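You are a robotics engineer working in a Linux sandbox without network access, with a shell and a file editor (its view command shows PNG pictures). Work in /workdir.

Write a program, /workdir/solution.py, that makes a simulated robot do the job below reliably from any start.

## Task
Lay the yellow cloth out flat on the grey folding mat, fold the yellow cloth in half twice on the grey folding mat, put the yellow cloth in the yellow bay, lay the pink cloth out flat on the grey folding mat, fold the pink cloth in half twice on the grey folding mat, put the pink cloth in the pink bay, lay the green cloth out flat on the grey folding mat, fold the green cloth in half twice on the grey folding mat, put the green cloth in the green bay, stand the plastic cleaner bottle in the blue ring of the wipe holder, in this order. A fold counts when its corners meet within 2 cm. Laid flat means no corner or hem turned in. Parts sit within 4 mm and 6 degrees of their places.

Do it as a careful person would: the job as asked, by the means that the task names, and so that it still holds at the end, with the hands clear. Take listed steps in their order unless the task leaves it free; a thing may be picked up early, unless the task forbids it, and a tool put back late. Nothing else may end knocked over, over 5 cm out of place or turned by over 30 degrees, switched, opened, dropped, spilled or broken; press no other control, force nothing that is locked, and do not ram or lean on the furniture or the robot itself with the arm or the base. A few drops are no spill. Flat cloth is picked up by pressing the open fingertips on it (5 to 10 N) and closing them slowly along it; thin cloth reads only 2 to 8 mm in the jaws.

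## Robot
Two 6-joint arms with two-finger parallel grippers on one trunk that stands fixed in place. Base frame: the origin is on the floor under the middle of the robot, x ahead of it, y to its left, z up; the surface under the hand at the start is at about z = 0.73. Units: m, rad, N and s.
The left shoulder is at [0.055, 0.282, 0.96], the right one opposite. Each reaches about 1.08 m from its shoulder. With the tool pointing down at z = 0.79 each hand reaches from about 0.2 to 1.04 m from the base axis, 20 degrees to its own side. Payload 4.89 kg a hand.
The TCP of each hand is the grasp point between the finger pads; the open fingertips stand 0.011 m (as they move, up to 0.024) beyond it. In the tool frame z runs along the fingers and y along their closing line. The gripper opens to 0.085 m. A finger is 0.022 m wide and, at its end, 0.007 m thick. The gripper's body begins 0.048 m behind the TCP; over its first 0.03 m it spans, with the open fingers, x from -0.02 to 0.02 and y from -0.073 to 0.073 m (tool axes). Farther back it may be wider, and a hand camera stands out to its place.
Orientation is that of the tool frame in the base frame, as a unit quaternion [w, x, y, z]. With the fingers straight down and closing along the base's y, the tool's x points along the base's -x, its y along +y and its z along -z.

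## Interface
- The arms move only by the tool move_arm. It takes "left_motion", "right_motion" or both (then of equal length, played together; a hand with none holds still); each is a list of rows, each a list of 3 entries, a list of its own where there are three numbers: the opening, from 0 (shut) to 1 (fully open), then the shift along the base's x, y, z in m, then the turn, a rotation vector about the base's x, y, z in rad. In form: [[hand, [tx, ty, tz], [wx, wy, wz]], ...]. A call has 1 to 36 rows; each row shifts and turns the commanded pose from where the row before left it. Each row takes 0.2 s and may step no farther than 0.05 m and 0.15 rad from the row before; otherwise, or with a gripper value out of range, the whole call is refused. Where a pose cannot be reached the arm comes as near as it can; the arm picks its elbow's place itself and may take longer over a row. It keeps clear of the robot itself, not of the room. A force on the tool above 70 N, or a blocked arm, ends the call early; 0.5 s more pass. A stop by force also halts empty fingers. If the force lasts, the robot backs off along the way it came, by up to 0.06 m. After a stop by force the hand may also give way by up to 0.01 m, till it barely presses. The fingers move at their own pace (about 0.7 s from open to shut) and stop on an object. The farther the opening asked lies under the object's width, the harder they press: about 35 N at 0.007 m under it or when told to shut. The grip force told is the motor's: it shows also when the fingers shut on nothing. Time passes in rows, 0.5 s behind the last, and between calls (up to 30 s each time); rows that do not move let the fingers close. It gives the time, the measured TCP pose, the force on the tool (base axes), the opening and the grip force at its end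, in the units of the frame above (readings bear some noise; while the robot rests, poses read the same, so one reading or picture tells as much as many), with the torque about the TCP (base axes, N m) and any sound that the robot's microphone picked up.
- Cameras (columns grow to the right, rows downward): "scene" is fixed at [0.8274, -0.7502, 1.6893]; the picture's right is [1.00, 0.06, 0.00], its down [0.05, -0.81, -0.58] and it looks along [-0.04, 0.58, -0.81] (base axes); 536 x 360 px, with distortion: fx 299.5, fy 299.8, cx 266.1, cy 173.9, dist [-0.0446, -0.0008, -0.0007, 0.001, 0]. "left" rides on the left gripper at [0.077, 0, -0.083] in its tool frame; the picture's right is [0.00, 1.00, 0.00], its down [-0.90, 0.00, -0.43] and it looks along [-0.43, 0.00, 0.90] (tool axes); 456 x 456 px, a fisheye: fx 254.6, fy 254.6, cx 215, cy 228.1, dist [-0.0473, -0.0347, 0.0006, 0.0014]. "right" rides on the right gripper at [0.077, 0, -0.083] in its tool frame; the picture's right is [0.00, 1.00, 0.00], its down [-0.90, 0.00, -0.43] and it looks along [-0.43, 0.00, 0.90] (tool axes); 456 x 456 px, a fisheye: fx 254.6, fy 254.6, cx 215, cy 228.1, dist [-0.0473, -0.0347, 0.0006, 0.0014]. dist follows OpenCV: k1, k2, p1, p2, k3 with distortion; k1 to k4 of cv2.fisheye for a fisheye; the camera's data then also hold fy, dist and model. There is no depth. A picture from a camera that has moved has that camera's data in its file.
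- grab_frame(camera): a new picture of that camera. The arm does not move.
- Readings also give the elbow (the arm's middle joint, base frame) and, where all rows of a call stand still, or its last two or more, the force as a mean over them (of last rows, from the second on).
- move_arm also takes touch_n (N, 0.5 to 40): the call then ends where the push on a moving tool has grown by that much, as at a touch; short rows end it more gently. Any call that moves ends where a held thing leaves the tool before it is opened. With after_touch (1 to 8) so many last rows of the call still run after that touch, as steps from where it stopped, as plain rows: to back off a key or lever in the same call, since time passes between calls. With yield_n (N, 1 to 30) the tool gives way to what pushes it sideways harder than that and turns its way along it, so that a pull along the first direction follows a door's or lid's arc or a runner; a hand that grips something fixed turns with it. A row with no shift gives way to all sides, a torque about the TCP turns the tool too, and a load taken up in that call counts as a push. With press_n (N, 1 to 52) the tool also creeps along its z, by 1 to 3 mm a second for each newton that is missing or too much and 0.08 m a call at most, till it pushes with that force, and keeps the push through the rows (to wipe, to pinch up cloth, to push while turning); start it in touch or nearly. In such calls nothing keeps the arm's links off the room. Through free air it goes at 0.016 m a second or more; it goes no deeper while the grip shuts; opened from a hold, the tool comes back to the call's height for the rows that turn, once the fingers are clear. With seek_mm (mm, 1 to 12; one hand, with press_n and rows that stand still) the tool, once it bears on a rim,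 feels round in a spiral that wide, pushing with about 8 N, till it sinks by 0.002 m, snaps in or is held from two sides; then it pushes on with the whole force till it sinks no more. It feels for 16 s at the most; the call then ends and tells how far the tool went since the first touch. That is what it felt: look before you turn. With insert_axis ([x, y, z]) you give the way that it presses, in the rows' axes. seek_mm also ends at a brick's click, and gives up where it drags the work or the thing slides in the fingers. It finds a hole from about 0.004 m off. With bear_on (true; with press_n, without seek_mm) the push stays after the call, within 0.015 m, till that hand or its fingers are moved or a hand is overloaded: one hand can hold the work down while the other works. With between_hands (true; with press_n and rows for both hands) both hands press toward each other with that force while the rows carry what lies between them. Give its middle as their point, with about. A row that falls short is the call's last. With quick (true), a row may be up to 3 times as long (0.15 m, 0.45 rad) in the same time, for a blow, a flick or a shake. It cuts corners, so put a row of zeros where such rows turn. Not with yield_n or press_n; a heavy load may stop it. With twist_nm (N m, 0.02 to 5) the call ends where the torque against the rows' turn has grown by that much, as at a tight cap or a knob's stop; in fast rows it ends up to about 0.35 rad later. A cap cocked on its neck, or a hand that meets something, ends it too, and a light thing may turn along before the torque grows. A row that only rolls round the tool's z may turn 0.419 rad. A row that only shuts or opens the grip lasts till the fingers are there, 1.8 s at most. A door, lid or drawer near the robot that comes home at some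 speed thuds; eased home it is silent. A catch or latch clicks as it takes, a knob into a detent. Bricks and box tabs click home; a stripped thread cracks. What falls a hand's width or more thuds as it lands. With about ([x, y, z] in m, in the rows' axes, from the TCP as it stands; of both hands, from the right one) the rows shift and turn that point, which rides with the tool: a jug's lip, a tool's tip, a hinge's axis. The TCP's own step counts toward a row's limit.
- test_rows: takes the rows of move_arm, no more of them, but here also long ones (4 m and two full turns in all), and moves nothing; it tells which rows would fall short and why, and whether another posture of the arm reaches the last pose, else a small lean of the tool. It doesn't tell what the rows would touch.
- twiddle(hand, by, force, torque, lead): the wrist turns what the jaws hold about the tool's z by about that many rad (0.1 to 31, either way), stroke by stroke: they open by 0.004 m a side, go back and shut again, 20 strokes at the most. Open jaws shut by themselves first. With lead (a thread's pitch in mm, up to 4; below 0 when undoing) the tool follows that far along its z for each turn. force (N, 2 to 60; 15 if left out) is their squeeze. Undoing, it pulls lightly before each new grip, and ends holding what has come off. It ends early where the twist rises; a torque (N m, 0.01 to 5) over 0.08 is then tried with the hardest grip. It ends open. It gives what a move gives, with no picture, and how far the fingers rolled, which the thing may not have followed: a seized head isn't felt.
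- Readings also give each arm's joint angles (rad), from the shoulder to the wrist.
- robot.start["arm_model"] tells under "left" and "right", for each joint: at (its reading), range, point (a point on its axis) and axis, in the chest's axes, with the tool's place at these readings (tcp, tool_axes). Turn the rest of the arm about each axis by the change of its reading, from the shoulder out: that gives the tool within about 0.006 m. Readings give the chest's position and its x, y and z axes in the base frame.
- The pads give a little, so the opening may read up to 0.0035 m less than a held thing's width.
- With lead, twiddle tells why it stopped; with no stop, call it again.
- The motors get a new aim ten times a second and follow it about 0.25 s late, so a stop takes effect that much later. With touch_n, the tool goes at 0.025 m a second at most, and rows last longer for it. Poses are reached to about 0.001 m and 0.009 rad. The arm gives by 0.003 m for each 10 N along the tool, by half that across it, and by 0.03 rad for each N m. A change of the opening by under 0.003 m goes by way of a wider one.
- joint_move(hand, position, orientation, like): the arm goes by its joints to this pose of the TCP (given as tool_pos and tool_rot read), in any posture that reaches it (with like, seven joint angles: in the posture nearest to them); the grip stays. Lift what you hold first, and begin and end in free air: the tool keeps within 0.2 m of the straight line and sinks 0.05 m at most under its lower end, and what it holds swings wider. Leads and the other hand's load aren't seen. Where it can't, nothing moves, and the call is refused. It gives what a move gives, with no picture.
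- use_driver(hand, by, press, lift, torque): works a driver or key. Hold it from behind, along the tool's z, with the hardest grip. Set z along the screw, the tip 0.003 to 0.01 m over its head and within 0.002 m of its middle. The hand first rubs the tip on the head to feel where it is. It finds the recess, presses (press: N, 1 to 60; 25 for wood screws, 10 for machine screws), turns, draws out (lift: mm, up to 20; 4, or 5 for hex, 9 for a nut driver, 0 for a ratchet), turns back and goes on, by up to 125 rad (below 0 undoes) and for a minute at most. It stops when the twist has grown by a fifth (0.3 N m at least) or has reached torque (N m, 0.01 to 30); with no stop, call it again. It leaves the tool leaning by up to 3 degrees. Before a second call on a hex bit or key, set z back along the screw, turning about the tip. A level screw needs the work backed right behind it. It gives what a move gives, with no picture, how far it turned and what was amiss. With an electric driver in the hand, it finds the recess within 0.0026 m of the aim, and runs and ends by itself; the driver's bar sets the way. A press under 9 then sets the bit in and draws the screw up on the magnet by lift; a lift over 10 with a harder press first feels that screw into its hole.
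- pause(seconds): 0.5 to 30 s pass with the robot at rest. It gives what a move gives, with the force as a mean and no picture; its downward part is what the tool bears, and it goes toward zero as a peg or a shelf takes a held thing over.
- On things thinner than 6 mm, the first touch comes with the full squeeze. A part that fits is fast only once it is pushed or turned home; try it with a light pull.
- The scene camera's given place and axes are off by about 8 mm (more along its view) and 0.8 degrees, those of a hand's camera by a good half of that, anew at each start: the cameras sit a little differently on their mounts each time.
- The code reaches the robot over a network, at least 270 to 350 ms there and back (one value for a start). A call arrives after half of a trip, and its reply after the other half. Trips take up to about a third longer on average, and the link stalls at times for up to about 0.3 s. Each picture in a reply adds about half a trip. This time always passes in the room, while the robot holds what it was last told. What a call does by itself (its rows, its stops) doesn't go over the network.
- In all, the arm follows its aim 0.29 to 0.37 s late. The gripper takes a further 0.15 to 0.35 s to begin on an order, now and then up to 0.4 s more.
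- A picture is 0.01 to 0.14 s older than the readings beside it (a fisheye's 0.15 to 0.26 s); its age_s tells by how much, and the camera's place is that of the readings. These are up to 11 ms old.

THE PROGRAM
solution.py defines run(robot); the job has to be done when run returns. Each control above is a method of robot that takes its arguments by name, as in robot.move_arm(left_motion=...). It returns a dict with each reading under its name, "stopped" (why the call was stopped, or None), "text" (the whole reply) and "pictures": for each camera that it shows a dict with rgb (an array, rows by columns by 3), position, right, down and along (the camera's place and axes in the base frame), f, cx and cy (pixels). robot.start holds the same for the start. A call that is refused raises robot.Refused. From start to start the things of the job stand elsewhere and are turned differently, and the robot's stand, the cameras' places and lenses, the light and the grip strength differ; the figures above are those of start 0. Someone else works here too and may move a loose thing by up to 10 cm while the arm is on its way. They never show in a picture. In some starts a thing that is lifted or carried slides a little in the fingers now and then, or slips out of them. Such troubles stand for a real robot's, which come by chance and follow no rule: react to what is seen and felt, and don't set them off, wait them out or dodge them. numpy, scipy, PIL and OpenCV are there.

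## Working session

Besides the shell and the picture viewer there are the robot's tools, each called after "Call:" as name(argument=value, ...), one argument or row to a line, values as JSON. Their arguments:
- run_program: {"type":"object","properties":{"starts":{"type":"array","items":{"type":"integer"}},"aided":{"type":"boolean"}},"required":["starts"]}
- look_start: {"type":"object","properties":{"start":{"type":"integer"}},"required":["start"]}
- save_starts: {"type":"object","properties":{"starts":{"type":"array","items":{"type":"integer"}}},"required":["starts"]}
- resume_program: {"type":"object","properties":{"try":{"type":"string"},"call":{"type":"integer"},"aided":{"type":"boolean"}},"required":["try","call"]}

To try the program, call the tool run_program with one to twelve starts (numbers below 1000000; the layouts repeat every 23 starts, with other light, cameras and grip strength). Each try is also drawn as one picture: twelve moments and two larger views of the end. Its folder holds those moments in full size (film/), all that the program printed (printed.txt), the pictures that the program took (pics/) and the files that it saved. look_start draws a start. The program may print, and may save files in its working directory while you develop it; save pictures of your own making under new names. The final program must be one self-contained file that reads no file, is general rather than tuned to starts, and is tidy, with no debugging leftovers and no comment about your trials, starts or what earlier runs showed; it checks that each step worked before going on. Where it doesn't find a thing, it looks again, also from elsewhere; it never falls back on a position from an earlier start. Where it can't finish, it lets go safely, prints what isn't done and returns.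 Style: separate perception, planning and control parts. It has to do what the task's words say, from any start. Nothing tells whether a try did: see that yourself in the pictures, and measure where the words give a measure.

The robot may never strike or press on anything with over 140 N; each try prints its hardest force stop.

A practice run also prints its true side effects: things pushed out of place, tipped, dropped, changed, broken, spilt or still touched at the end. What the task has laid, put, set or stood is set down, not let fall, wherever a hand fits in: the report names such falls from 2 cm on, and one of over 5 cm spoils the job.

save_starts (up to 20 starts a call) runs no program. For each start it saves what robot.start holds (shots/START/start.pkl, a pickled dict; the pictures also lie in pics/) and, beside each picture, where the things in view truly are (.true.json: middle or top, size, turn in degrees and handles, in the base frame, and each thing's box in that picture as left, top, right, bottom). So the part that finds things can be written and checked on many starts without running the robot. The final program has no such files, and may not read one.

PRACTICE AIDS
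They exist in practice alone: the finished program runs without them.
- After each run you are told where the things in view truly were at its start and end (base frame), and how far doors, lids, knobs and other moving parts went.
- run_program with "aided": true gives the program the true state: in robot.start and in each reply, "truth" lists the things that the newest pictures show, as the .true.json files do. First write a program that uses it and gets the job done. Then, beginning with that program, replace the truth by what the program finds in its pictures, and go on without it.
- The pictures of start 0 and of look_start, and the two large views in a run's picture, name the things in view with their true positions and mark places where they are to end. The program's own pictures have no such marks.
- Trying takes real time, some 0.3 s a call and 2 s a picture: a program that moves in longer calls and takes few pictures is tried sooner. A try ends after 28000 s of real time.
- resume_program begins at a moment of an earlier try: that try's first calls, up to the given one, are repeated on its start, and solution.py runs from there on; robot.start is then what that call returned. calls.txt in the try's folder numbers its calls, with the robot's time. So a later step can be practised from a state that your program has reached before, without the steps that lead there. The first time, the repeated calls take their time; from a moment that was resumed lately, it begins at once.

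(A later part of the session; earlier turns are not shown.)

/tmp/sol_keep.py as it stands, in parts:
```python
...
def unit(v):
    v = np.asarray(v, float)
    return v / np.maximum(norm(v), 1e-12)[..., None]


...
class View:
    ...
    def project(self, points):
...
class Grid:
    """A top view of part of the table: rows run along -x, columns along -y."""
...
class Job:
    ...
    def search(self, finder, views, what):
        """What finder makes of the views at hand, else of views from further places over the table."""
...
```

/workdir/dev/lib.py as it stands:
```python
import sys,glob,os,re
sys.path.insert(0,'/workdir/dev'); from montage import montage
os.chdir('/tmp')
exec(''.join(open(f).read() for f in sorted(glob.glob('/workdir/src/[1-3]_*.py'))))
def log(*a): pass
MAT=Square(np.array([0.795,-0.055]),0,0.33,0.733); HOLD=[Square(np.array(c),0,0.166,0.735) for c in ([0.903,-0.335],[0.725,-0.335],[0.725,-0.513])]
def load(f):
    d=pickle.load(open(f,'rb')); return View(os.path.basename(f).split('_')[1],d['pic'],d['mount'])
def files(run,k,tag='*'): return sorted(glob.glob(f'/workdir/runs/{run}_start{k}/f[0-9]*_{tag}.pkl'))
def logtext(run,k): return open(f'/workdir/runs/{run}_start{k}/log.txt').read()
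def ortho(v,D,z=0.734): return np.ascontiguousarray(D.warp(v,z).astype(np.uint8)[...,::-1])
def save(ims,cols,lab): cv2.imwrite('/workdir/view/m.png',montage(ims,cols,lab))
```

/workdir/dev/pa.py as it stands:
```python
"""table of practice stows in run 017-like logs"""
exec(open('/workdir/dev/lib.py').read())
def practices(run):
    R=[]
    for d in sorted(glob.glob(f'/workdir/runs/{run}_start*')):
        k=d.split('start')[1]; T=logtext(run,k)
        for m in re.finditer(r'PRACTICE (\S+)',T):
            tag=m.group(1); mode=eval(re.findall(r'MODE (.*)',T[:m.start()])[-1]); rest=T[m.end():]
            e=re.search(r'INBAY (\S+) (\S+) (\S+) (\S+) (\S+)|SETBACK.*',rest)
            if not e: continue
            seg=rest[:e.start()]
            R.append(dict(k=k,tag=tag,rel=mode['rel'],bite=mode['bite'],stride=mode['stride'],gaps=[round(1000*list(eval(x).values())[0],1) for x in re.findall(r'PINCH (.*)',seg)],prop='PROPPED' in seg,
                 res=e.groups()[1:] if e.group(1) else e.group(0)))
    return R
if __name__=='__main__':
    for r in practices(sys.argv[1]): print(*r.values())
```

```bash
cd /workdir; python3 dev/f3.py 017 190 0 12 ok; ls runs/017_start71 | head -80
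```

```text
0
calls.txt
f001_scene_cal.pkl
f002_left_cal.pkl
f003_right_cal.pkl
f004_left_cal.pkl
f005_right_cal.pkl
f006_right_bays.pkl
f007_right_bays.pkl
f008_left_g0.pkl
f009_right_g0.pkl
f010_left_g0.pkl
f011_left_g0.pkl
f012_left_g1.pkl
f013_right_g1.pkl
f014_left_g2.pkl
f015_right_g2.pkl
f016_left_g3.pkl
f017_right_g3.pkl
f018_left_g4.pkl
f019_right_g4.pkl
f020_scene_g4.pkl
f021_left_g5.pkl
f022_right_g5.pkl
f023_left_g6.pkl
f024_right_g6.pkl
f025_left_g7.pkl
f026_right_g7.pkl
f027_left_pg7.pkl
f028_left_pg7.pkl
f029_left_pg7.pkl
f030_left_pg7.pkl
f031_left_pg7.pkl
f032_left_pg7.pkl
f033_left_pg7.pkl
f034_right_pg7.pkl
f035_left_g8.pkl
f036_right_g8.pkl
f037_right_cg8.pkl
f038_right_cmatg8.pkl
f039_right_lmatg8.pkl
f040_right_mmatg8.pkl
f041_right_cbayg8x1.pkl
f042_right_lbayg8x1.pkl
f043_right_mbayg8x1.pkl
f044_right_g8x1.pkl
f045_right_g8x1.pkl
f046_right_cbayg8x2.pkl
f047_right_lbayg8x2.pkl
f048_right_mbayg8x2.pkl
f049_right_g8x2.pkl
f050_right_g8x2.pkl
f051_right_cbayg8x3.pkl
f052_right_lbayg8x3.pkl
f053_right_mbayg8x3.pkl
f054_right_g8x3.pkl
f055_right_g8x3.pkl
f056_right_cbayg8x4.pkl
f057_right_lbayg8x4.pkl
f058_right_mbayg8x4.pkl
f059_right_g8x4.pkl
f060_right_g8x4.pkl
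f061_right_cbayg8x5.pkl
f062_right_lbayg8x5.pkl
f063_right_mbayg8x5.pkl
f064_right_g8x5.pkl
f065_right_g8x5.pkl
f066_right_cnudgeg8x6.pkl
f067_right_lnudgeg8x6.pkl
f068_right_mnudgeg8x6.pkl
f069_right_g8x6.pkl
f070_right_g8x6.pkl
f071_right_cbayg8x6.pkl
f072_right_lbayg8x6.pkl
f073_right_mbayg8x6.pkl
f074_right_g8x6.pkl
f075_right_g8x6.pkl
f076_right_cbayg8x7.pkl
f077_right_lbayg8x7.pkl
f078_right_mbayg8x7.pkl
f079_right_g8x7.pklTraceback (most recent call last):
  File "/workdir/dev/f3.py", line 29, in <module>
    print(len(rows)); save(ims,10,lab)
                      ~~~~^^^^^^^^^^^^
  File "<string>", line 12, in save
  File "/workdir/dev/montage.py", line 3, in montage
    h=max(i.shape[0] for i in ims); w=max(i.shape[1] for i in ims)
ValueError: max() iterable argument is empty
```

View /workdir/view/m.png

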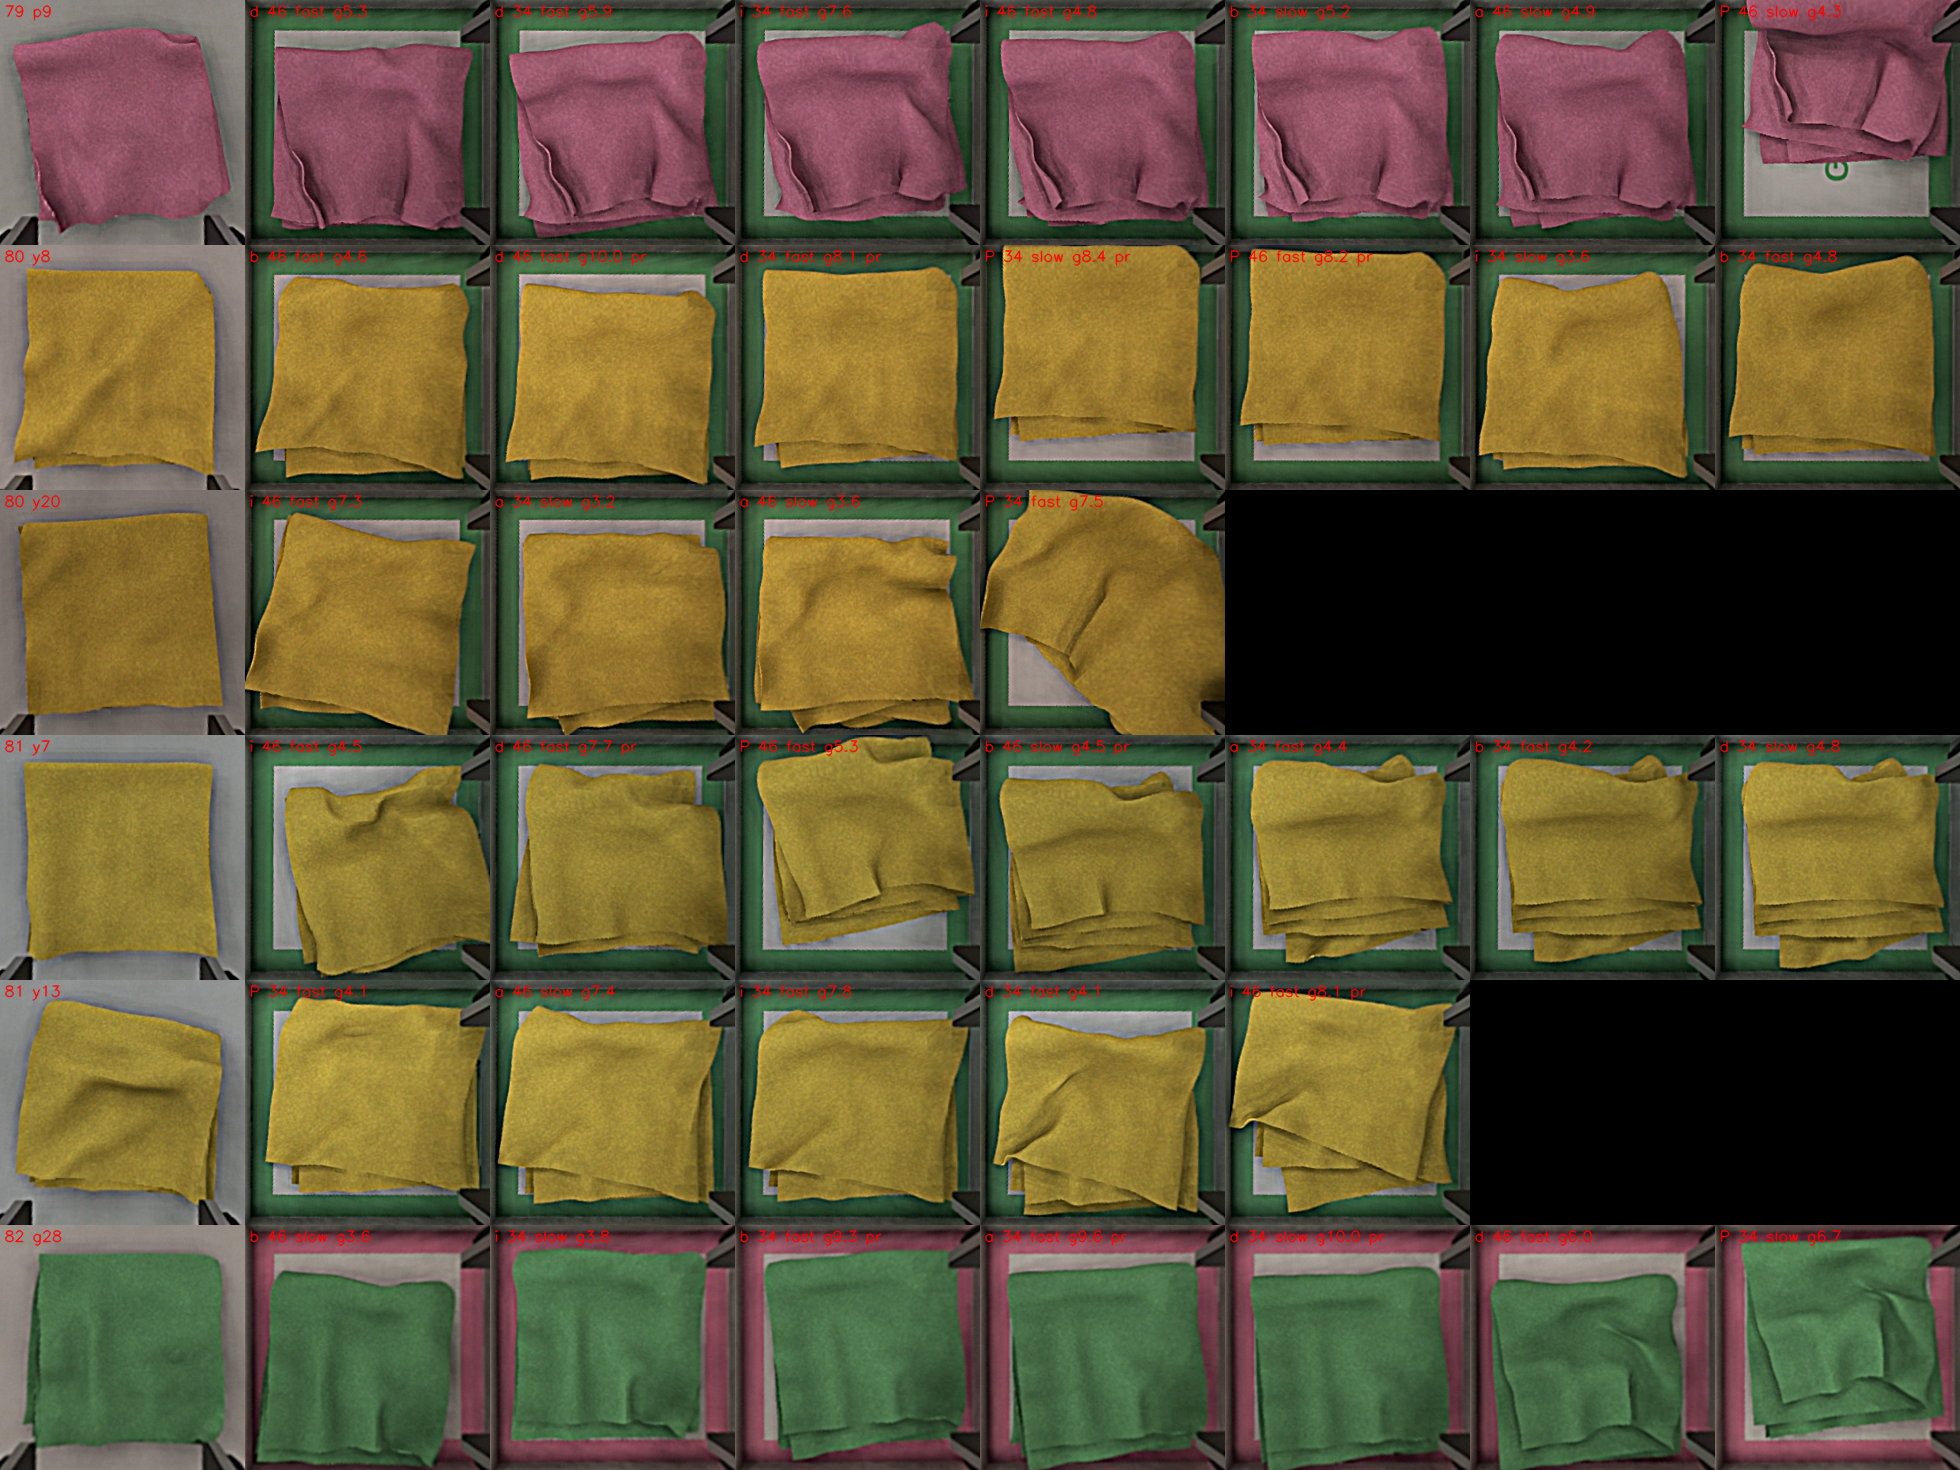

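```bash
cd /workdir; cat > dev/f4.py <<'EOF'
"""python3 dev/f4.py RUN S lo hi: second folds: last peek, hanging (both cams), result"""
exec(open('/workdir/dev/lib.py').read())
run=sys.argv[1]; S=int(sys.argv[2]); lo,hi=int(sys.argv[3]),int(sys.argv[4]); ims=[];lab=[]; rows=[]
Z=np.zeros((S,S,3),np.uint8)
def sharp(g,a=1.2): g=g.astype(np.float32); return np.clip(g+a*(g-cv2.GaussianBlur(g,(0,0),5)),0,255).astype(np.uint8)
def top(k,tag,c,h,z=0.737):
    F=files(run,k,tag)
    return sharp(ortho(load(F[-1]),Grid(c,h,2*h/S),z)) if F else Z
for d in sorted(glob.glob(f'/workdir/runs/{run}_start*'),key=lambda d:int(d.split('start')[-1])):
    k=d.split('start')[-1]; B=re.split(r'\n(?=SEE)',logtext(run,k))
    for i,b in enumerate(B):
        if 'chosen F2' not in b or i+1>=len(B): continue
        tag=re.search(r'SEE (\w+)',b).group(1); m=re.search(r'SEE (\w+) area \S+ centre (\[.*?\])',B[i+1])
        ok=bool(re.search('FOLDS 2|PRACTICE|no practice',B[i+1]))
        gaps=' '.join('/'.join('%.1f'%(1000*g) for g in eval(x).values()) for x in re.findall(r'PINCH (.*)',b))
        rows.append((k,tag,ok,gaps,m,'SETBACK' in b))
for k,tag,ok,gaps,m,x in rows[lo:hi]:
    P=files(run,k,'p'+tag)
    if len(P)<5: continue
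    for f,l in ((P[-3],f'{k} {tag}'),(P[-2],gaps),(P[-1],'')):
        ims.append(cv2.resize(sharp(load(f).rgb[66:406,45:385,::-1]),(S,S),interpolation=cv2.INTER_CUBIC)); lab.append(l)
    ims.append(top(k,'c'+m.group(1),np.array(eval(m.group(2))),0.09) if not x else Z); lab.append('OK' if ok else 'X' if x else 'no')
print(len(rows)); save(ims,4 if S>300 else 8,lab)
EOF
python3 dev/f4.py 017 440 0 4
```

```text
25
```

View /workdir/view/m.png

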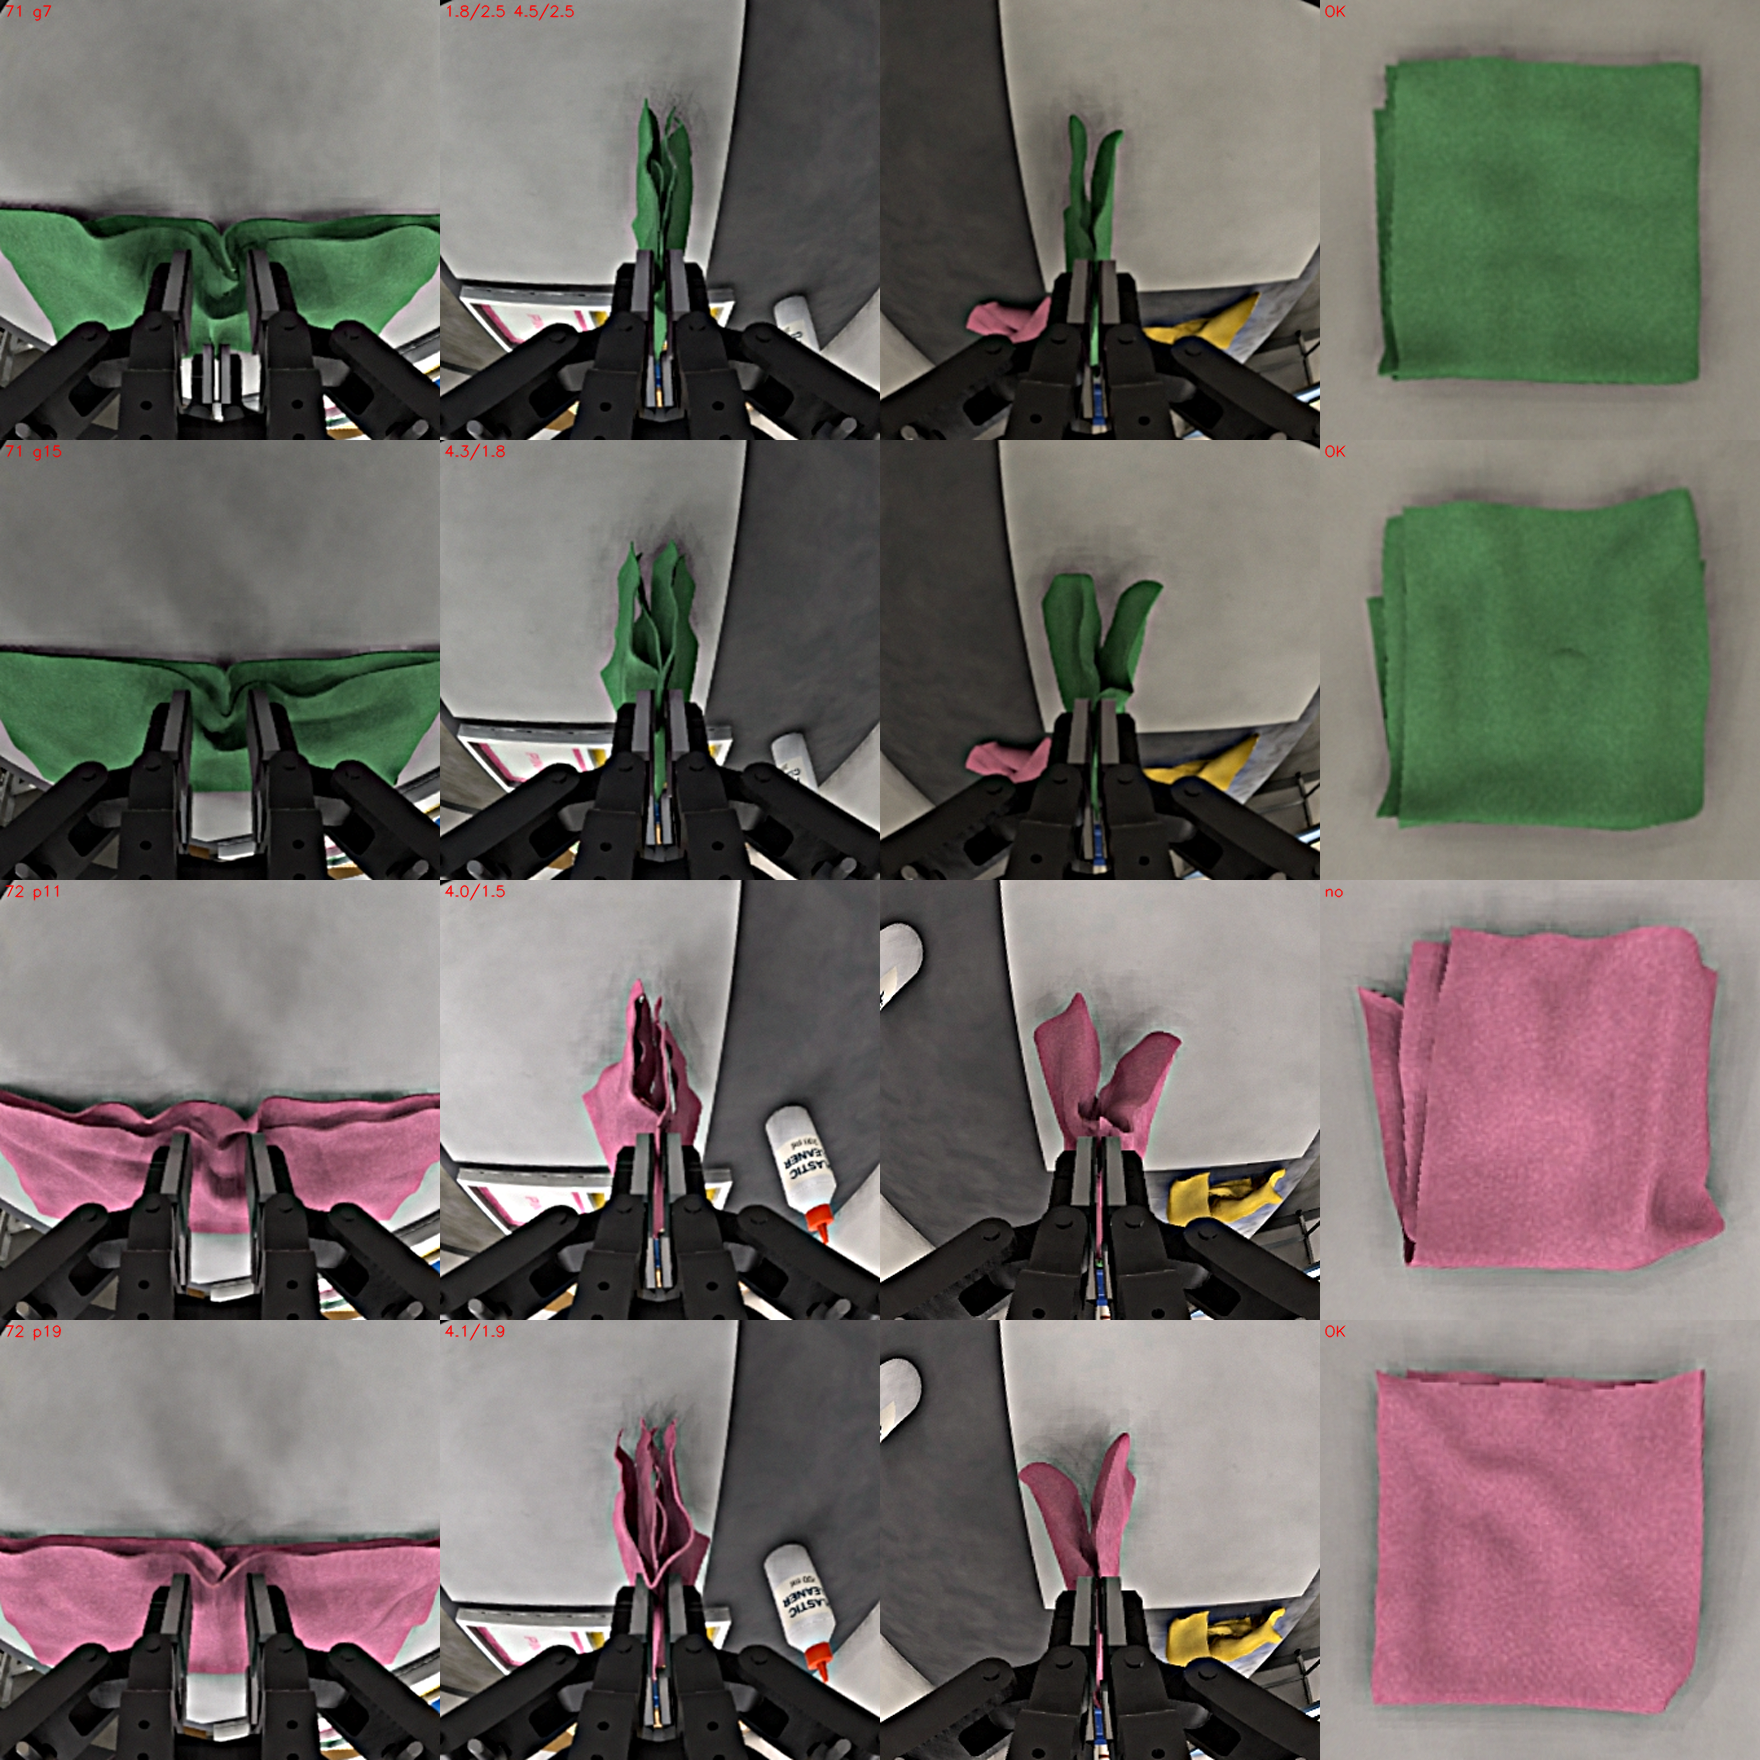

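```bash
cd /workdir; cat dev/x15.py | head -60; cat dev/sl.py; ls runs/015_start*/ | grep -c s1; cat dev/ob.py
```

```text
def scoop(pose, out, step):
    still, floor = pose.tip - pose.gap / 2 * at(out, 0), pose.tip[2] - finger_dip(pose)
    for gap in np.linspace(pose.gap, 0, 9)[1:]:
        lean = min(step / (gap + 0.007), 0.4)
        new = Pose(pose.pos, pose.yaw, gap, -lean * out)
        yield new.moved(at(still[:2] + gap / 2 * np.cos(lean) * out, floor + finger_dip(new)) - new.tip)

VAR = dict(A=dict(bite=.034), B=dict(bite=.034, step=.003), C=dict(bite=.018, step=.003), D=dict(bite=.05, step=.003),
           E=dict(bite=.034, step=.003, first=True), F=dict(across=True), G=dict(bite=.034, step=.002, press=22.0), H=dict(bite=.026, step=.005))
def practice(job, cloth, crease, middle, name, stroke):
    plan, arms, v = job.plan, job.arms, VAR[name]
    q = cloth.quad; side = np.argmax(q.normals @ crease)
    if v.get('first'): side = max(((side + 1) % 4, (side - 1) % 4), key=lambda k: q.normals[k] @ (middle - q.centre))
    out = q.normals[side]; edge = cloth.border_point(q.middles[side])
    if v.get('across'):
        grip = Grip(edge - 0.0155 * out, out, out, -0.002 * out, lean=-0.3 * out, firm=True); reachout = 0.058
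    else:
        bite = v['bite']; gap = max(bite + 0.008, 0.03); reachout = 0.064 - 0.4 * bite
        lean = v['step'] / (gap + 0.007) if 'step' in v else 0.06
        grip = Grip(edge + (gap / 2 - bite) * out, perp(out), out, -0.004 * out, gap, lean=-lean * out, drift=-gap / 2 * out, firm=True)
        if 'step' in v: OPT['scoop'] = lambda pose: scoop(pose, out, v['step'])
    OPT['press'] = v.get('press', 9.0)
    way = plan.mat.normals()[2]; track = lay_track(0.1, 0.062, 0.01)
    park = plan.park
    try:
        for dy in (0.16, 0.19, 0.22):
            view = reaching('left', at(plan.mat.centre - 0.04 * way + [0, dy], TABLE_Z + 0.07), -np.pi / 2, OPEN, np.array([0, -0.7]))
            plan.park = lambda hand: view if hand == 'left' else park(hand)
            go = plan.carry(arms.poses, {'right': grip}, plan.mat.centre + reachout * way, way, [(track[0][0], 0.17), *track], plan.mat.z, tilt=0.4)
            if go: break
        plan.park = park
        if not go: raise Setback('no practice plan')
        log('PRACTICE', arms.tag, name, stroke, out, way)
        tag = arms.tag
        def shot(kind, hands): arms.tag = kind + tag; [arms.look(h) for h in hands]; arms.tag = tag
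        job.pinch(go); shot('s1', HANDS)
    finally:
        plan.park = park; OPT.pop('scoop', 0); OPT.pop('press')
    arms.move(*go.lift, {}, {}, hands=['right'], stride=0.035); shot('s2', ['left'])
    arms.move(*go.lay, hands=['right'], stride=0.035); shot('s3', ['left'])
    if stroke:
        pose = arms.poses['right']; flat = replace(pose, lean=LEVEL); flat = flat.moved(at(pose.tip, plan.mat.z + 0.005) - flat.tip)
        g = 0.044 if v.get('across') else v['bite'] + 0.008; mid = LEVEL if v.get('across') else -g / 2 * way
        arms.move({'right': flat}, hands=['right'])
        arms.move({}, {}, *[{'right': flat.moved(at(s * mid, 0) + (tip_length(0) - tip_length(s * g)) * flat.axis, s * g)} for s in (0.25, 0.4, 0.55, 0.7, 0.85, 1)], {}, {},
                  hands=['right'], press_n=6)
        p = arms.poses['right']; job.go(plan.watch(), [{'right': p.moved(0.01 * UP)}, {'right': p.moved(0.08 * UP)}])
    else:
        job.release(['right'])
    turn = wrap(bearing(way) - bearing(out))
    return turned(crease, turn), plan.mat.centre + turned(middle - q.centre, turn)

_job, _folds = run, Job.folds_of
def run(robot):
    k = int(round(robot.start['pictures']['scene']['f'] * 100))
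    rng = np.random.default_rng(k + 3); t0 = time.time(); order = []
    def vary():
        OPT.update(hem='L', slow=0.035, pin=bool(rng.random() < 0.7), peel=float(rng.choice([0.02, 0.024, 0.028])))
        log('MODE', {k: v for k, v in OPT.items() if not callable(v)})
import re,glob,sys
for d in sorted(glob.glob(f'/workdir/runs/{sys.argv[1]}_start*')):
    for b in re.split(r'\n(?=MODE)',open(d+'/log.txt').read()):
        if 'chosen ST' not in b: continue
        M=eval(b.split('\n')[0][5:]); t=b[b.index('chosen ST'):]
        g=[(round(1000*float(l.split()[-2]),1),round(float(l.split()[-1]))) for l in t.splitlines() if l.startswith('     right') and float(l.split()[-2])<0.02]
        print(d[-2:],re.search(r'SEE (\w+)',b).group(1),{k:M.get(k) for k in sys.argv[2:]},g,re.findall(r'STOWED (\S+)',b))
174
"""python3 dev/ob.py RUN S COLS lo hi [ortho]: oblique looks at the corners"""
exec(open('/workdir/dev/lib.py').read())
S=int(sys.argv[2]); ims=[];lab=[]
for f in sorted(glob.glob(f'/workdir/runs/{sys.argv[1]}_start*/f*_obay*.pkl'))[int(sys.argv[4]):int(sys.argv[5])]:
    tag=f.split('obay')[1][:-4]; k=f.split('start')[1].split('/')[0]; v=load(f)
    ims.append(cv2.resize(v.rgb[:330,50:380,::-1],(S,S),interpolation=cv2.INTER_CUBIC)); lab.append(k+' '+tag)
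save(ims,int(sys.argv[3]),lab)
```

```bash
cd /workdir; cat > dev/sv.py <<'EOF'
"""side views of first practice pinch"""
exec(open('/workdir/dev/lib.py').read())
ims=[];lab=[]
def sharp(g,a=1.5): g=g.astype(np.float32); return np.clip(g+a*(g-cv2.GaussianBlur(g,(0,0),5)),0,255).astype(np.uint8)
F=[f for f in sorted(glob.glob('/workdir/runs/015_start*/f*_left_s1*.pkl'))]
seen=set()
for f in F:
    k=f.split('start')[1].split('/')[0]; tag=f.split('_s1')[1][:-4]; base=(k,tag.split('x')[0])
    if base in seen: continue
    seen.add(base); v=load(f)
    ims.append(cv2.resize(sharp(v.rgb[100:260,65:365,::-1]),None,fx=2.1,fy=2.1,interpolation=cv2.INTER_CUBIC)); lab.append(k+' '+tag)
print(len(ims)); save(ims[:15],3,lab[:15])
EOF
python3 dev/sv.py
```

```text
18
```

View /workdir/view/m.png

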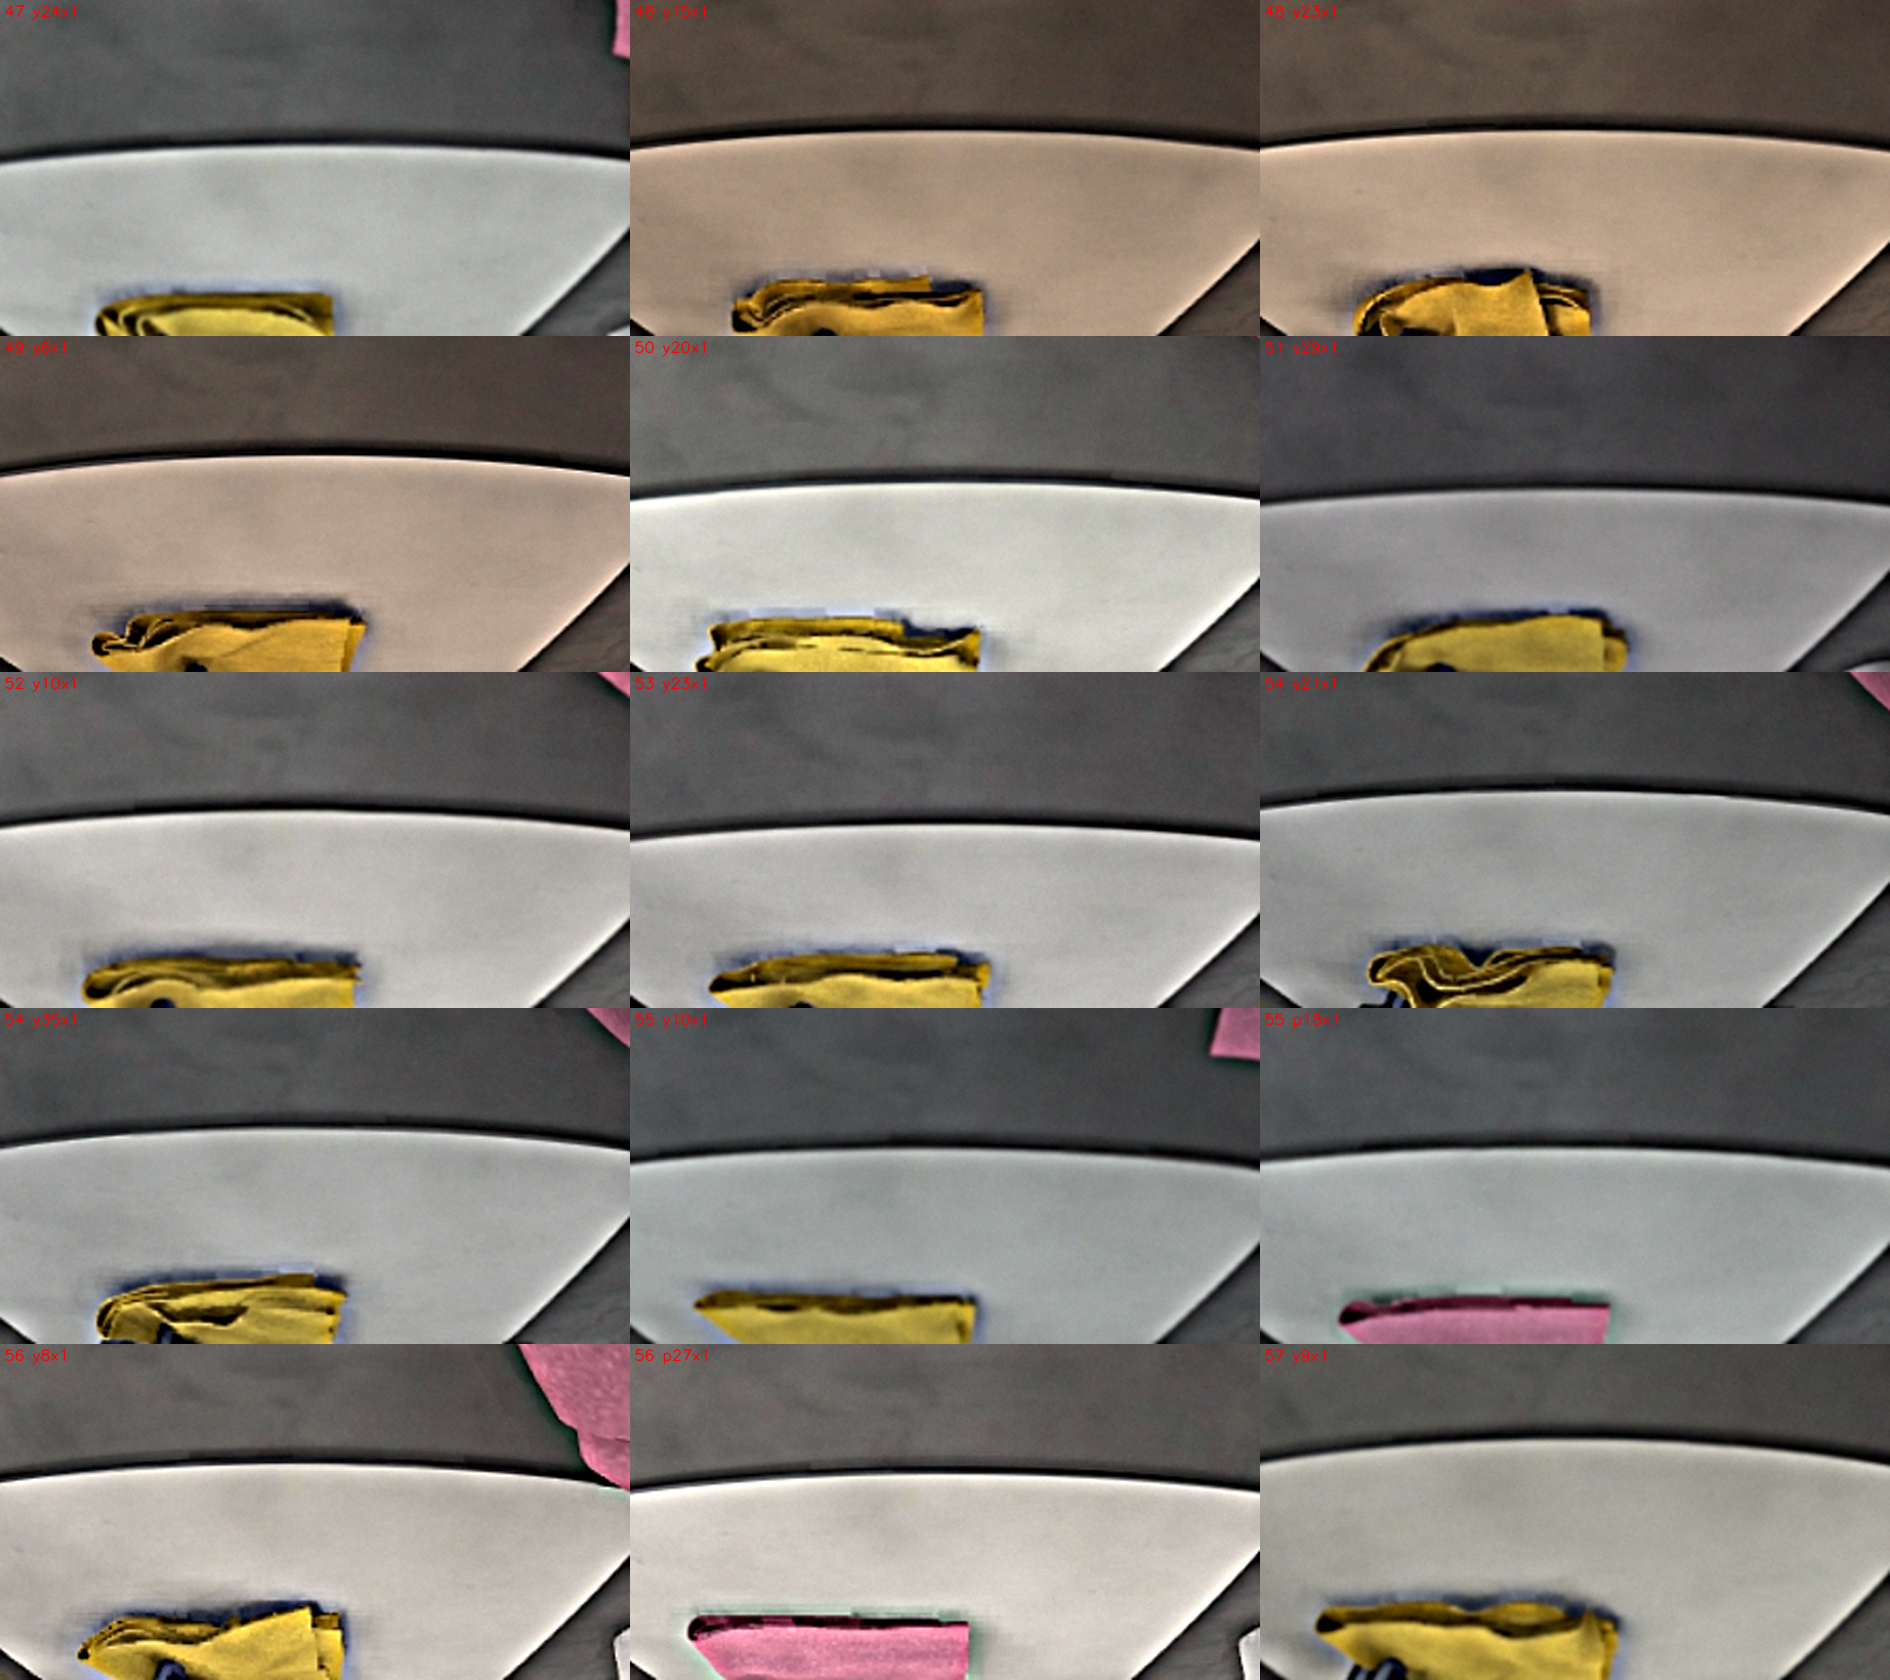

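```bash
cd /workdir; cat dev/pv.py; cat > dev/cm.py <<'EOF'
"""python3 dev/cm.py RUN S: accepted folds on the mat, canonical, from l and m close-ups"""
exec(open('/workdir/dev/lib.py').read())
run=sys.argv[1]; S=int(sys.argv[2]); ims=[];lab=[]
def sharp(g,a=1.5): g=g.astype(np.float32); return np.clip(g+a*(g-cv2.GaussianBlur(g,(0,0),6)),0,255).astype(np.uint8)
for d in sorted(glob.glob(f'/workdir/runs/{run}_start*')):
    k=d.split('start')[-1]
    for m in re.finditer(r'LOOSE ([ypg]\d+) (\[.*?\]) (\[.*?\]) (\[.*?\])',logtext(run,k)):
        tag=m.group(1); cr,lo,c=[np.array(eval(m.group(i))) for i in (2,3,4)]
        side=unit(lo+cr)
        for pre in 'lm':
            F=files(run,k,pre+'mat'+tag)
            if not F: ims.append(np.zeros((S,S,3),np.uint8)); lab.append(''); continue
            v=load(F[0]); u=np.linspace(-0.085,0.085,S); A,B=np.meshgrid(u,u)
            xy=c+(-A[...,None])*side+(-B[...,None])*cr
            px=v.project(np.dstack([xy,np.full((S,S),0.737)]))
            ims.append(sharp(cv2.remap(v.rgb,px.astype(np.float32),None,cv2.INTER_CUBIC)[...,::-1])); lab.append(k+' '+tag+pre)
save(ims,6,lab)
EOF
python3 dev/cm.py 017 320
```

```text
"""python3 dev/pv.py RUN S lo hi [l|m|c]: practice stow series; turned so that crease is up and the corners are lower left"""
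exec(open('/workdir/dev/pa.py').read().split("if __name__")[0])
def sharp(g,a=1.2,s=4): g=g.astype(np.float32); return np.clip(g+a*(g-cv2.GaussianBlur(g,(0,0),s)),0,255).astype(np.uint8)
def frame(run,k,tag):
    m=re.search(rf'LOOSE {tag} (\[.*?\]) (\[.*?\]) (\[.*?\])',logtext(run,k)); cr,lo,c=(np.array(eval(x)) for x in m.groups())
    side=perp(cr)*np.sign(perp(cr)@lo); return c,cr,side
def canon(run,k,tag,kind,S,half=0.09):
    c,cr,side=frame(run,k,tag); F=files(run,k,kind+('bay' if 'x' in tag else 'mat')+tag)
    if not F: return np.zeros((S,S,3),np.uint8)
    v=load(F[0]); u=np.linspace(-half,half,S); xy=c-u[:,None,None]*cr-u[None,:,None]*side
    return np.ascontiguousarray(sample(v.rgb,v.project(np.dstack([xy,np.full((S,S),0.74 if 'x' in tag else 0.738)])))[...,::-1])
def series(run):
    S={}
    for r in practices(run): S.setdefault((r['k'],r['tag'].split('x')[0]),[]).append(r)
    return S
if __name__=='__main__':
    run,S=sys.argv[1],int(sys.argv[2]); ims=[];lab=[]; kind=sys.argv[5] if len(sys.argv)>5 else 'l'
    for (k,base),R in list(series(run).items())[int(sys.argv[3]):int(sys.argv[4])]:
        ims.append(sharp(canon(run,k,base,kind,S))); lab.append(k+' '+base)
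        for r in R: ims.append(sharp(canon(run,k,r['tag'],kind,S))); lab.append('%s %d %s g%s%s'%(r['rel'],1000*r['bite'],'slow' if r['stride']<0.03 else 'fast',r['gaps'][-1],' pr'*r['prop']))
        while len(ims)%4: ims.append(ims[0]*0); lab.append('')
    save(ims,4,lab)
```

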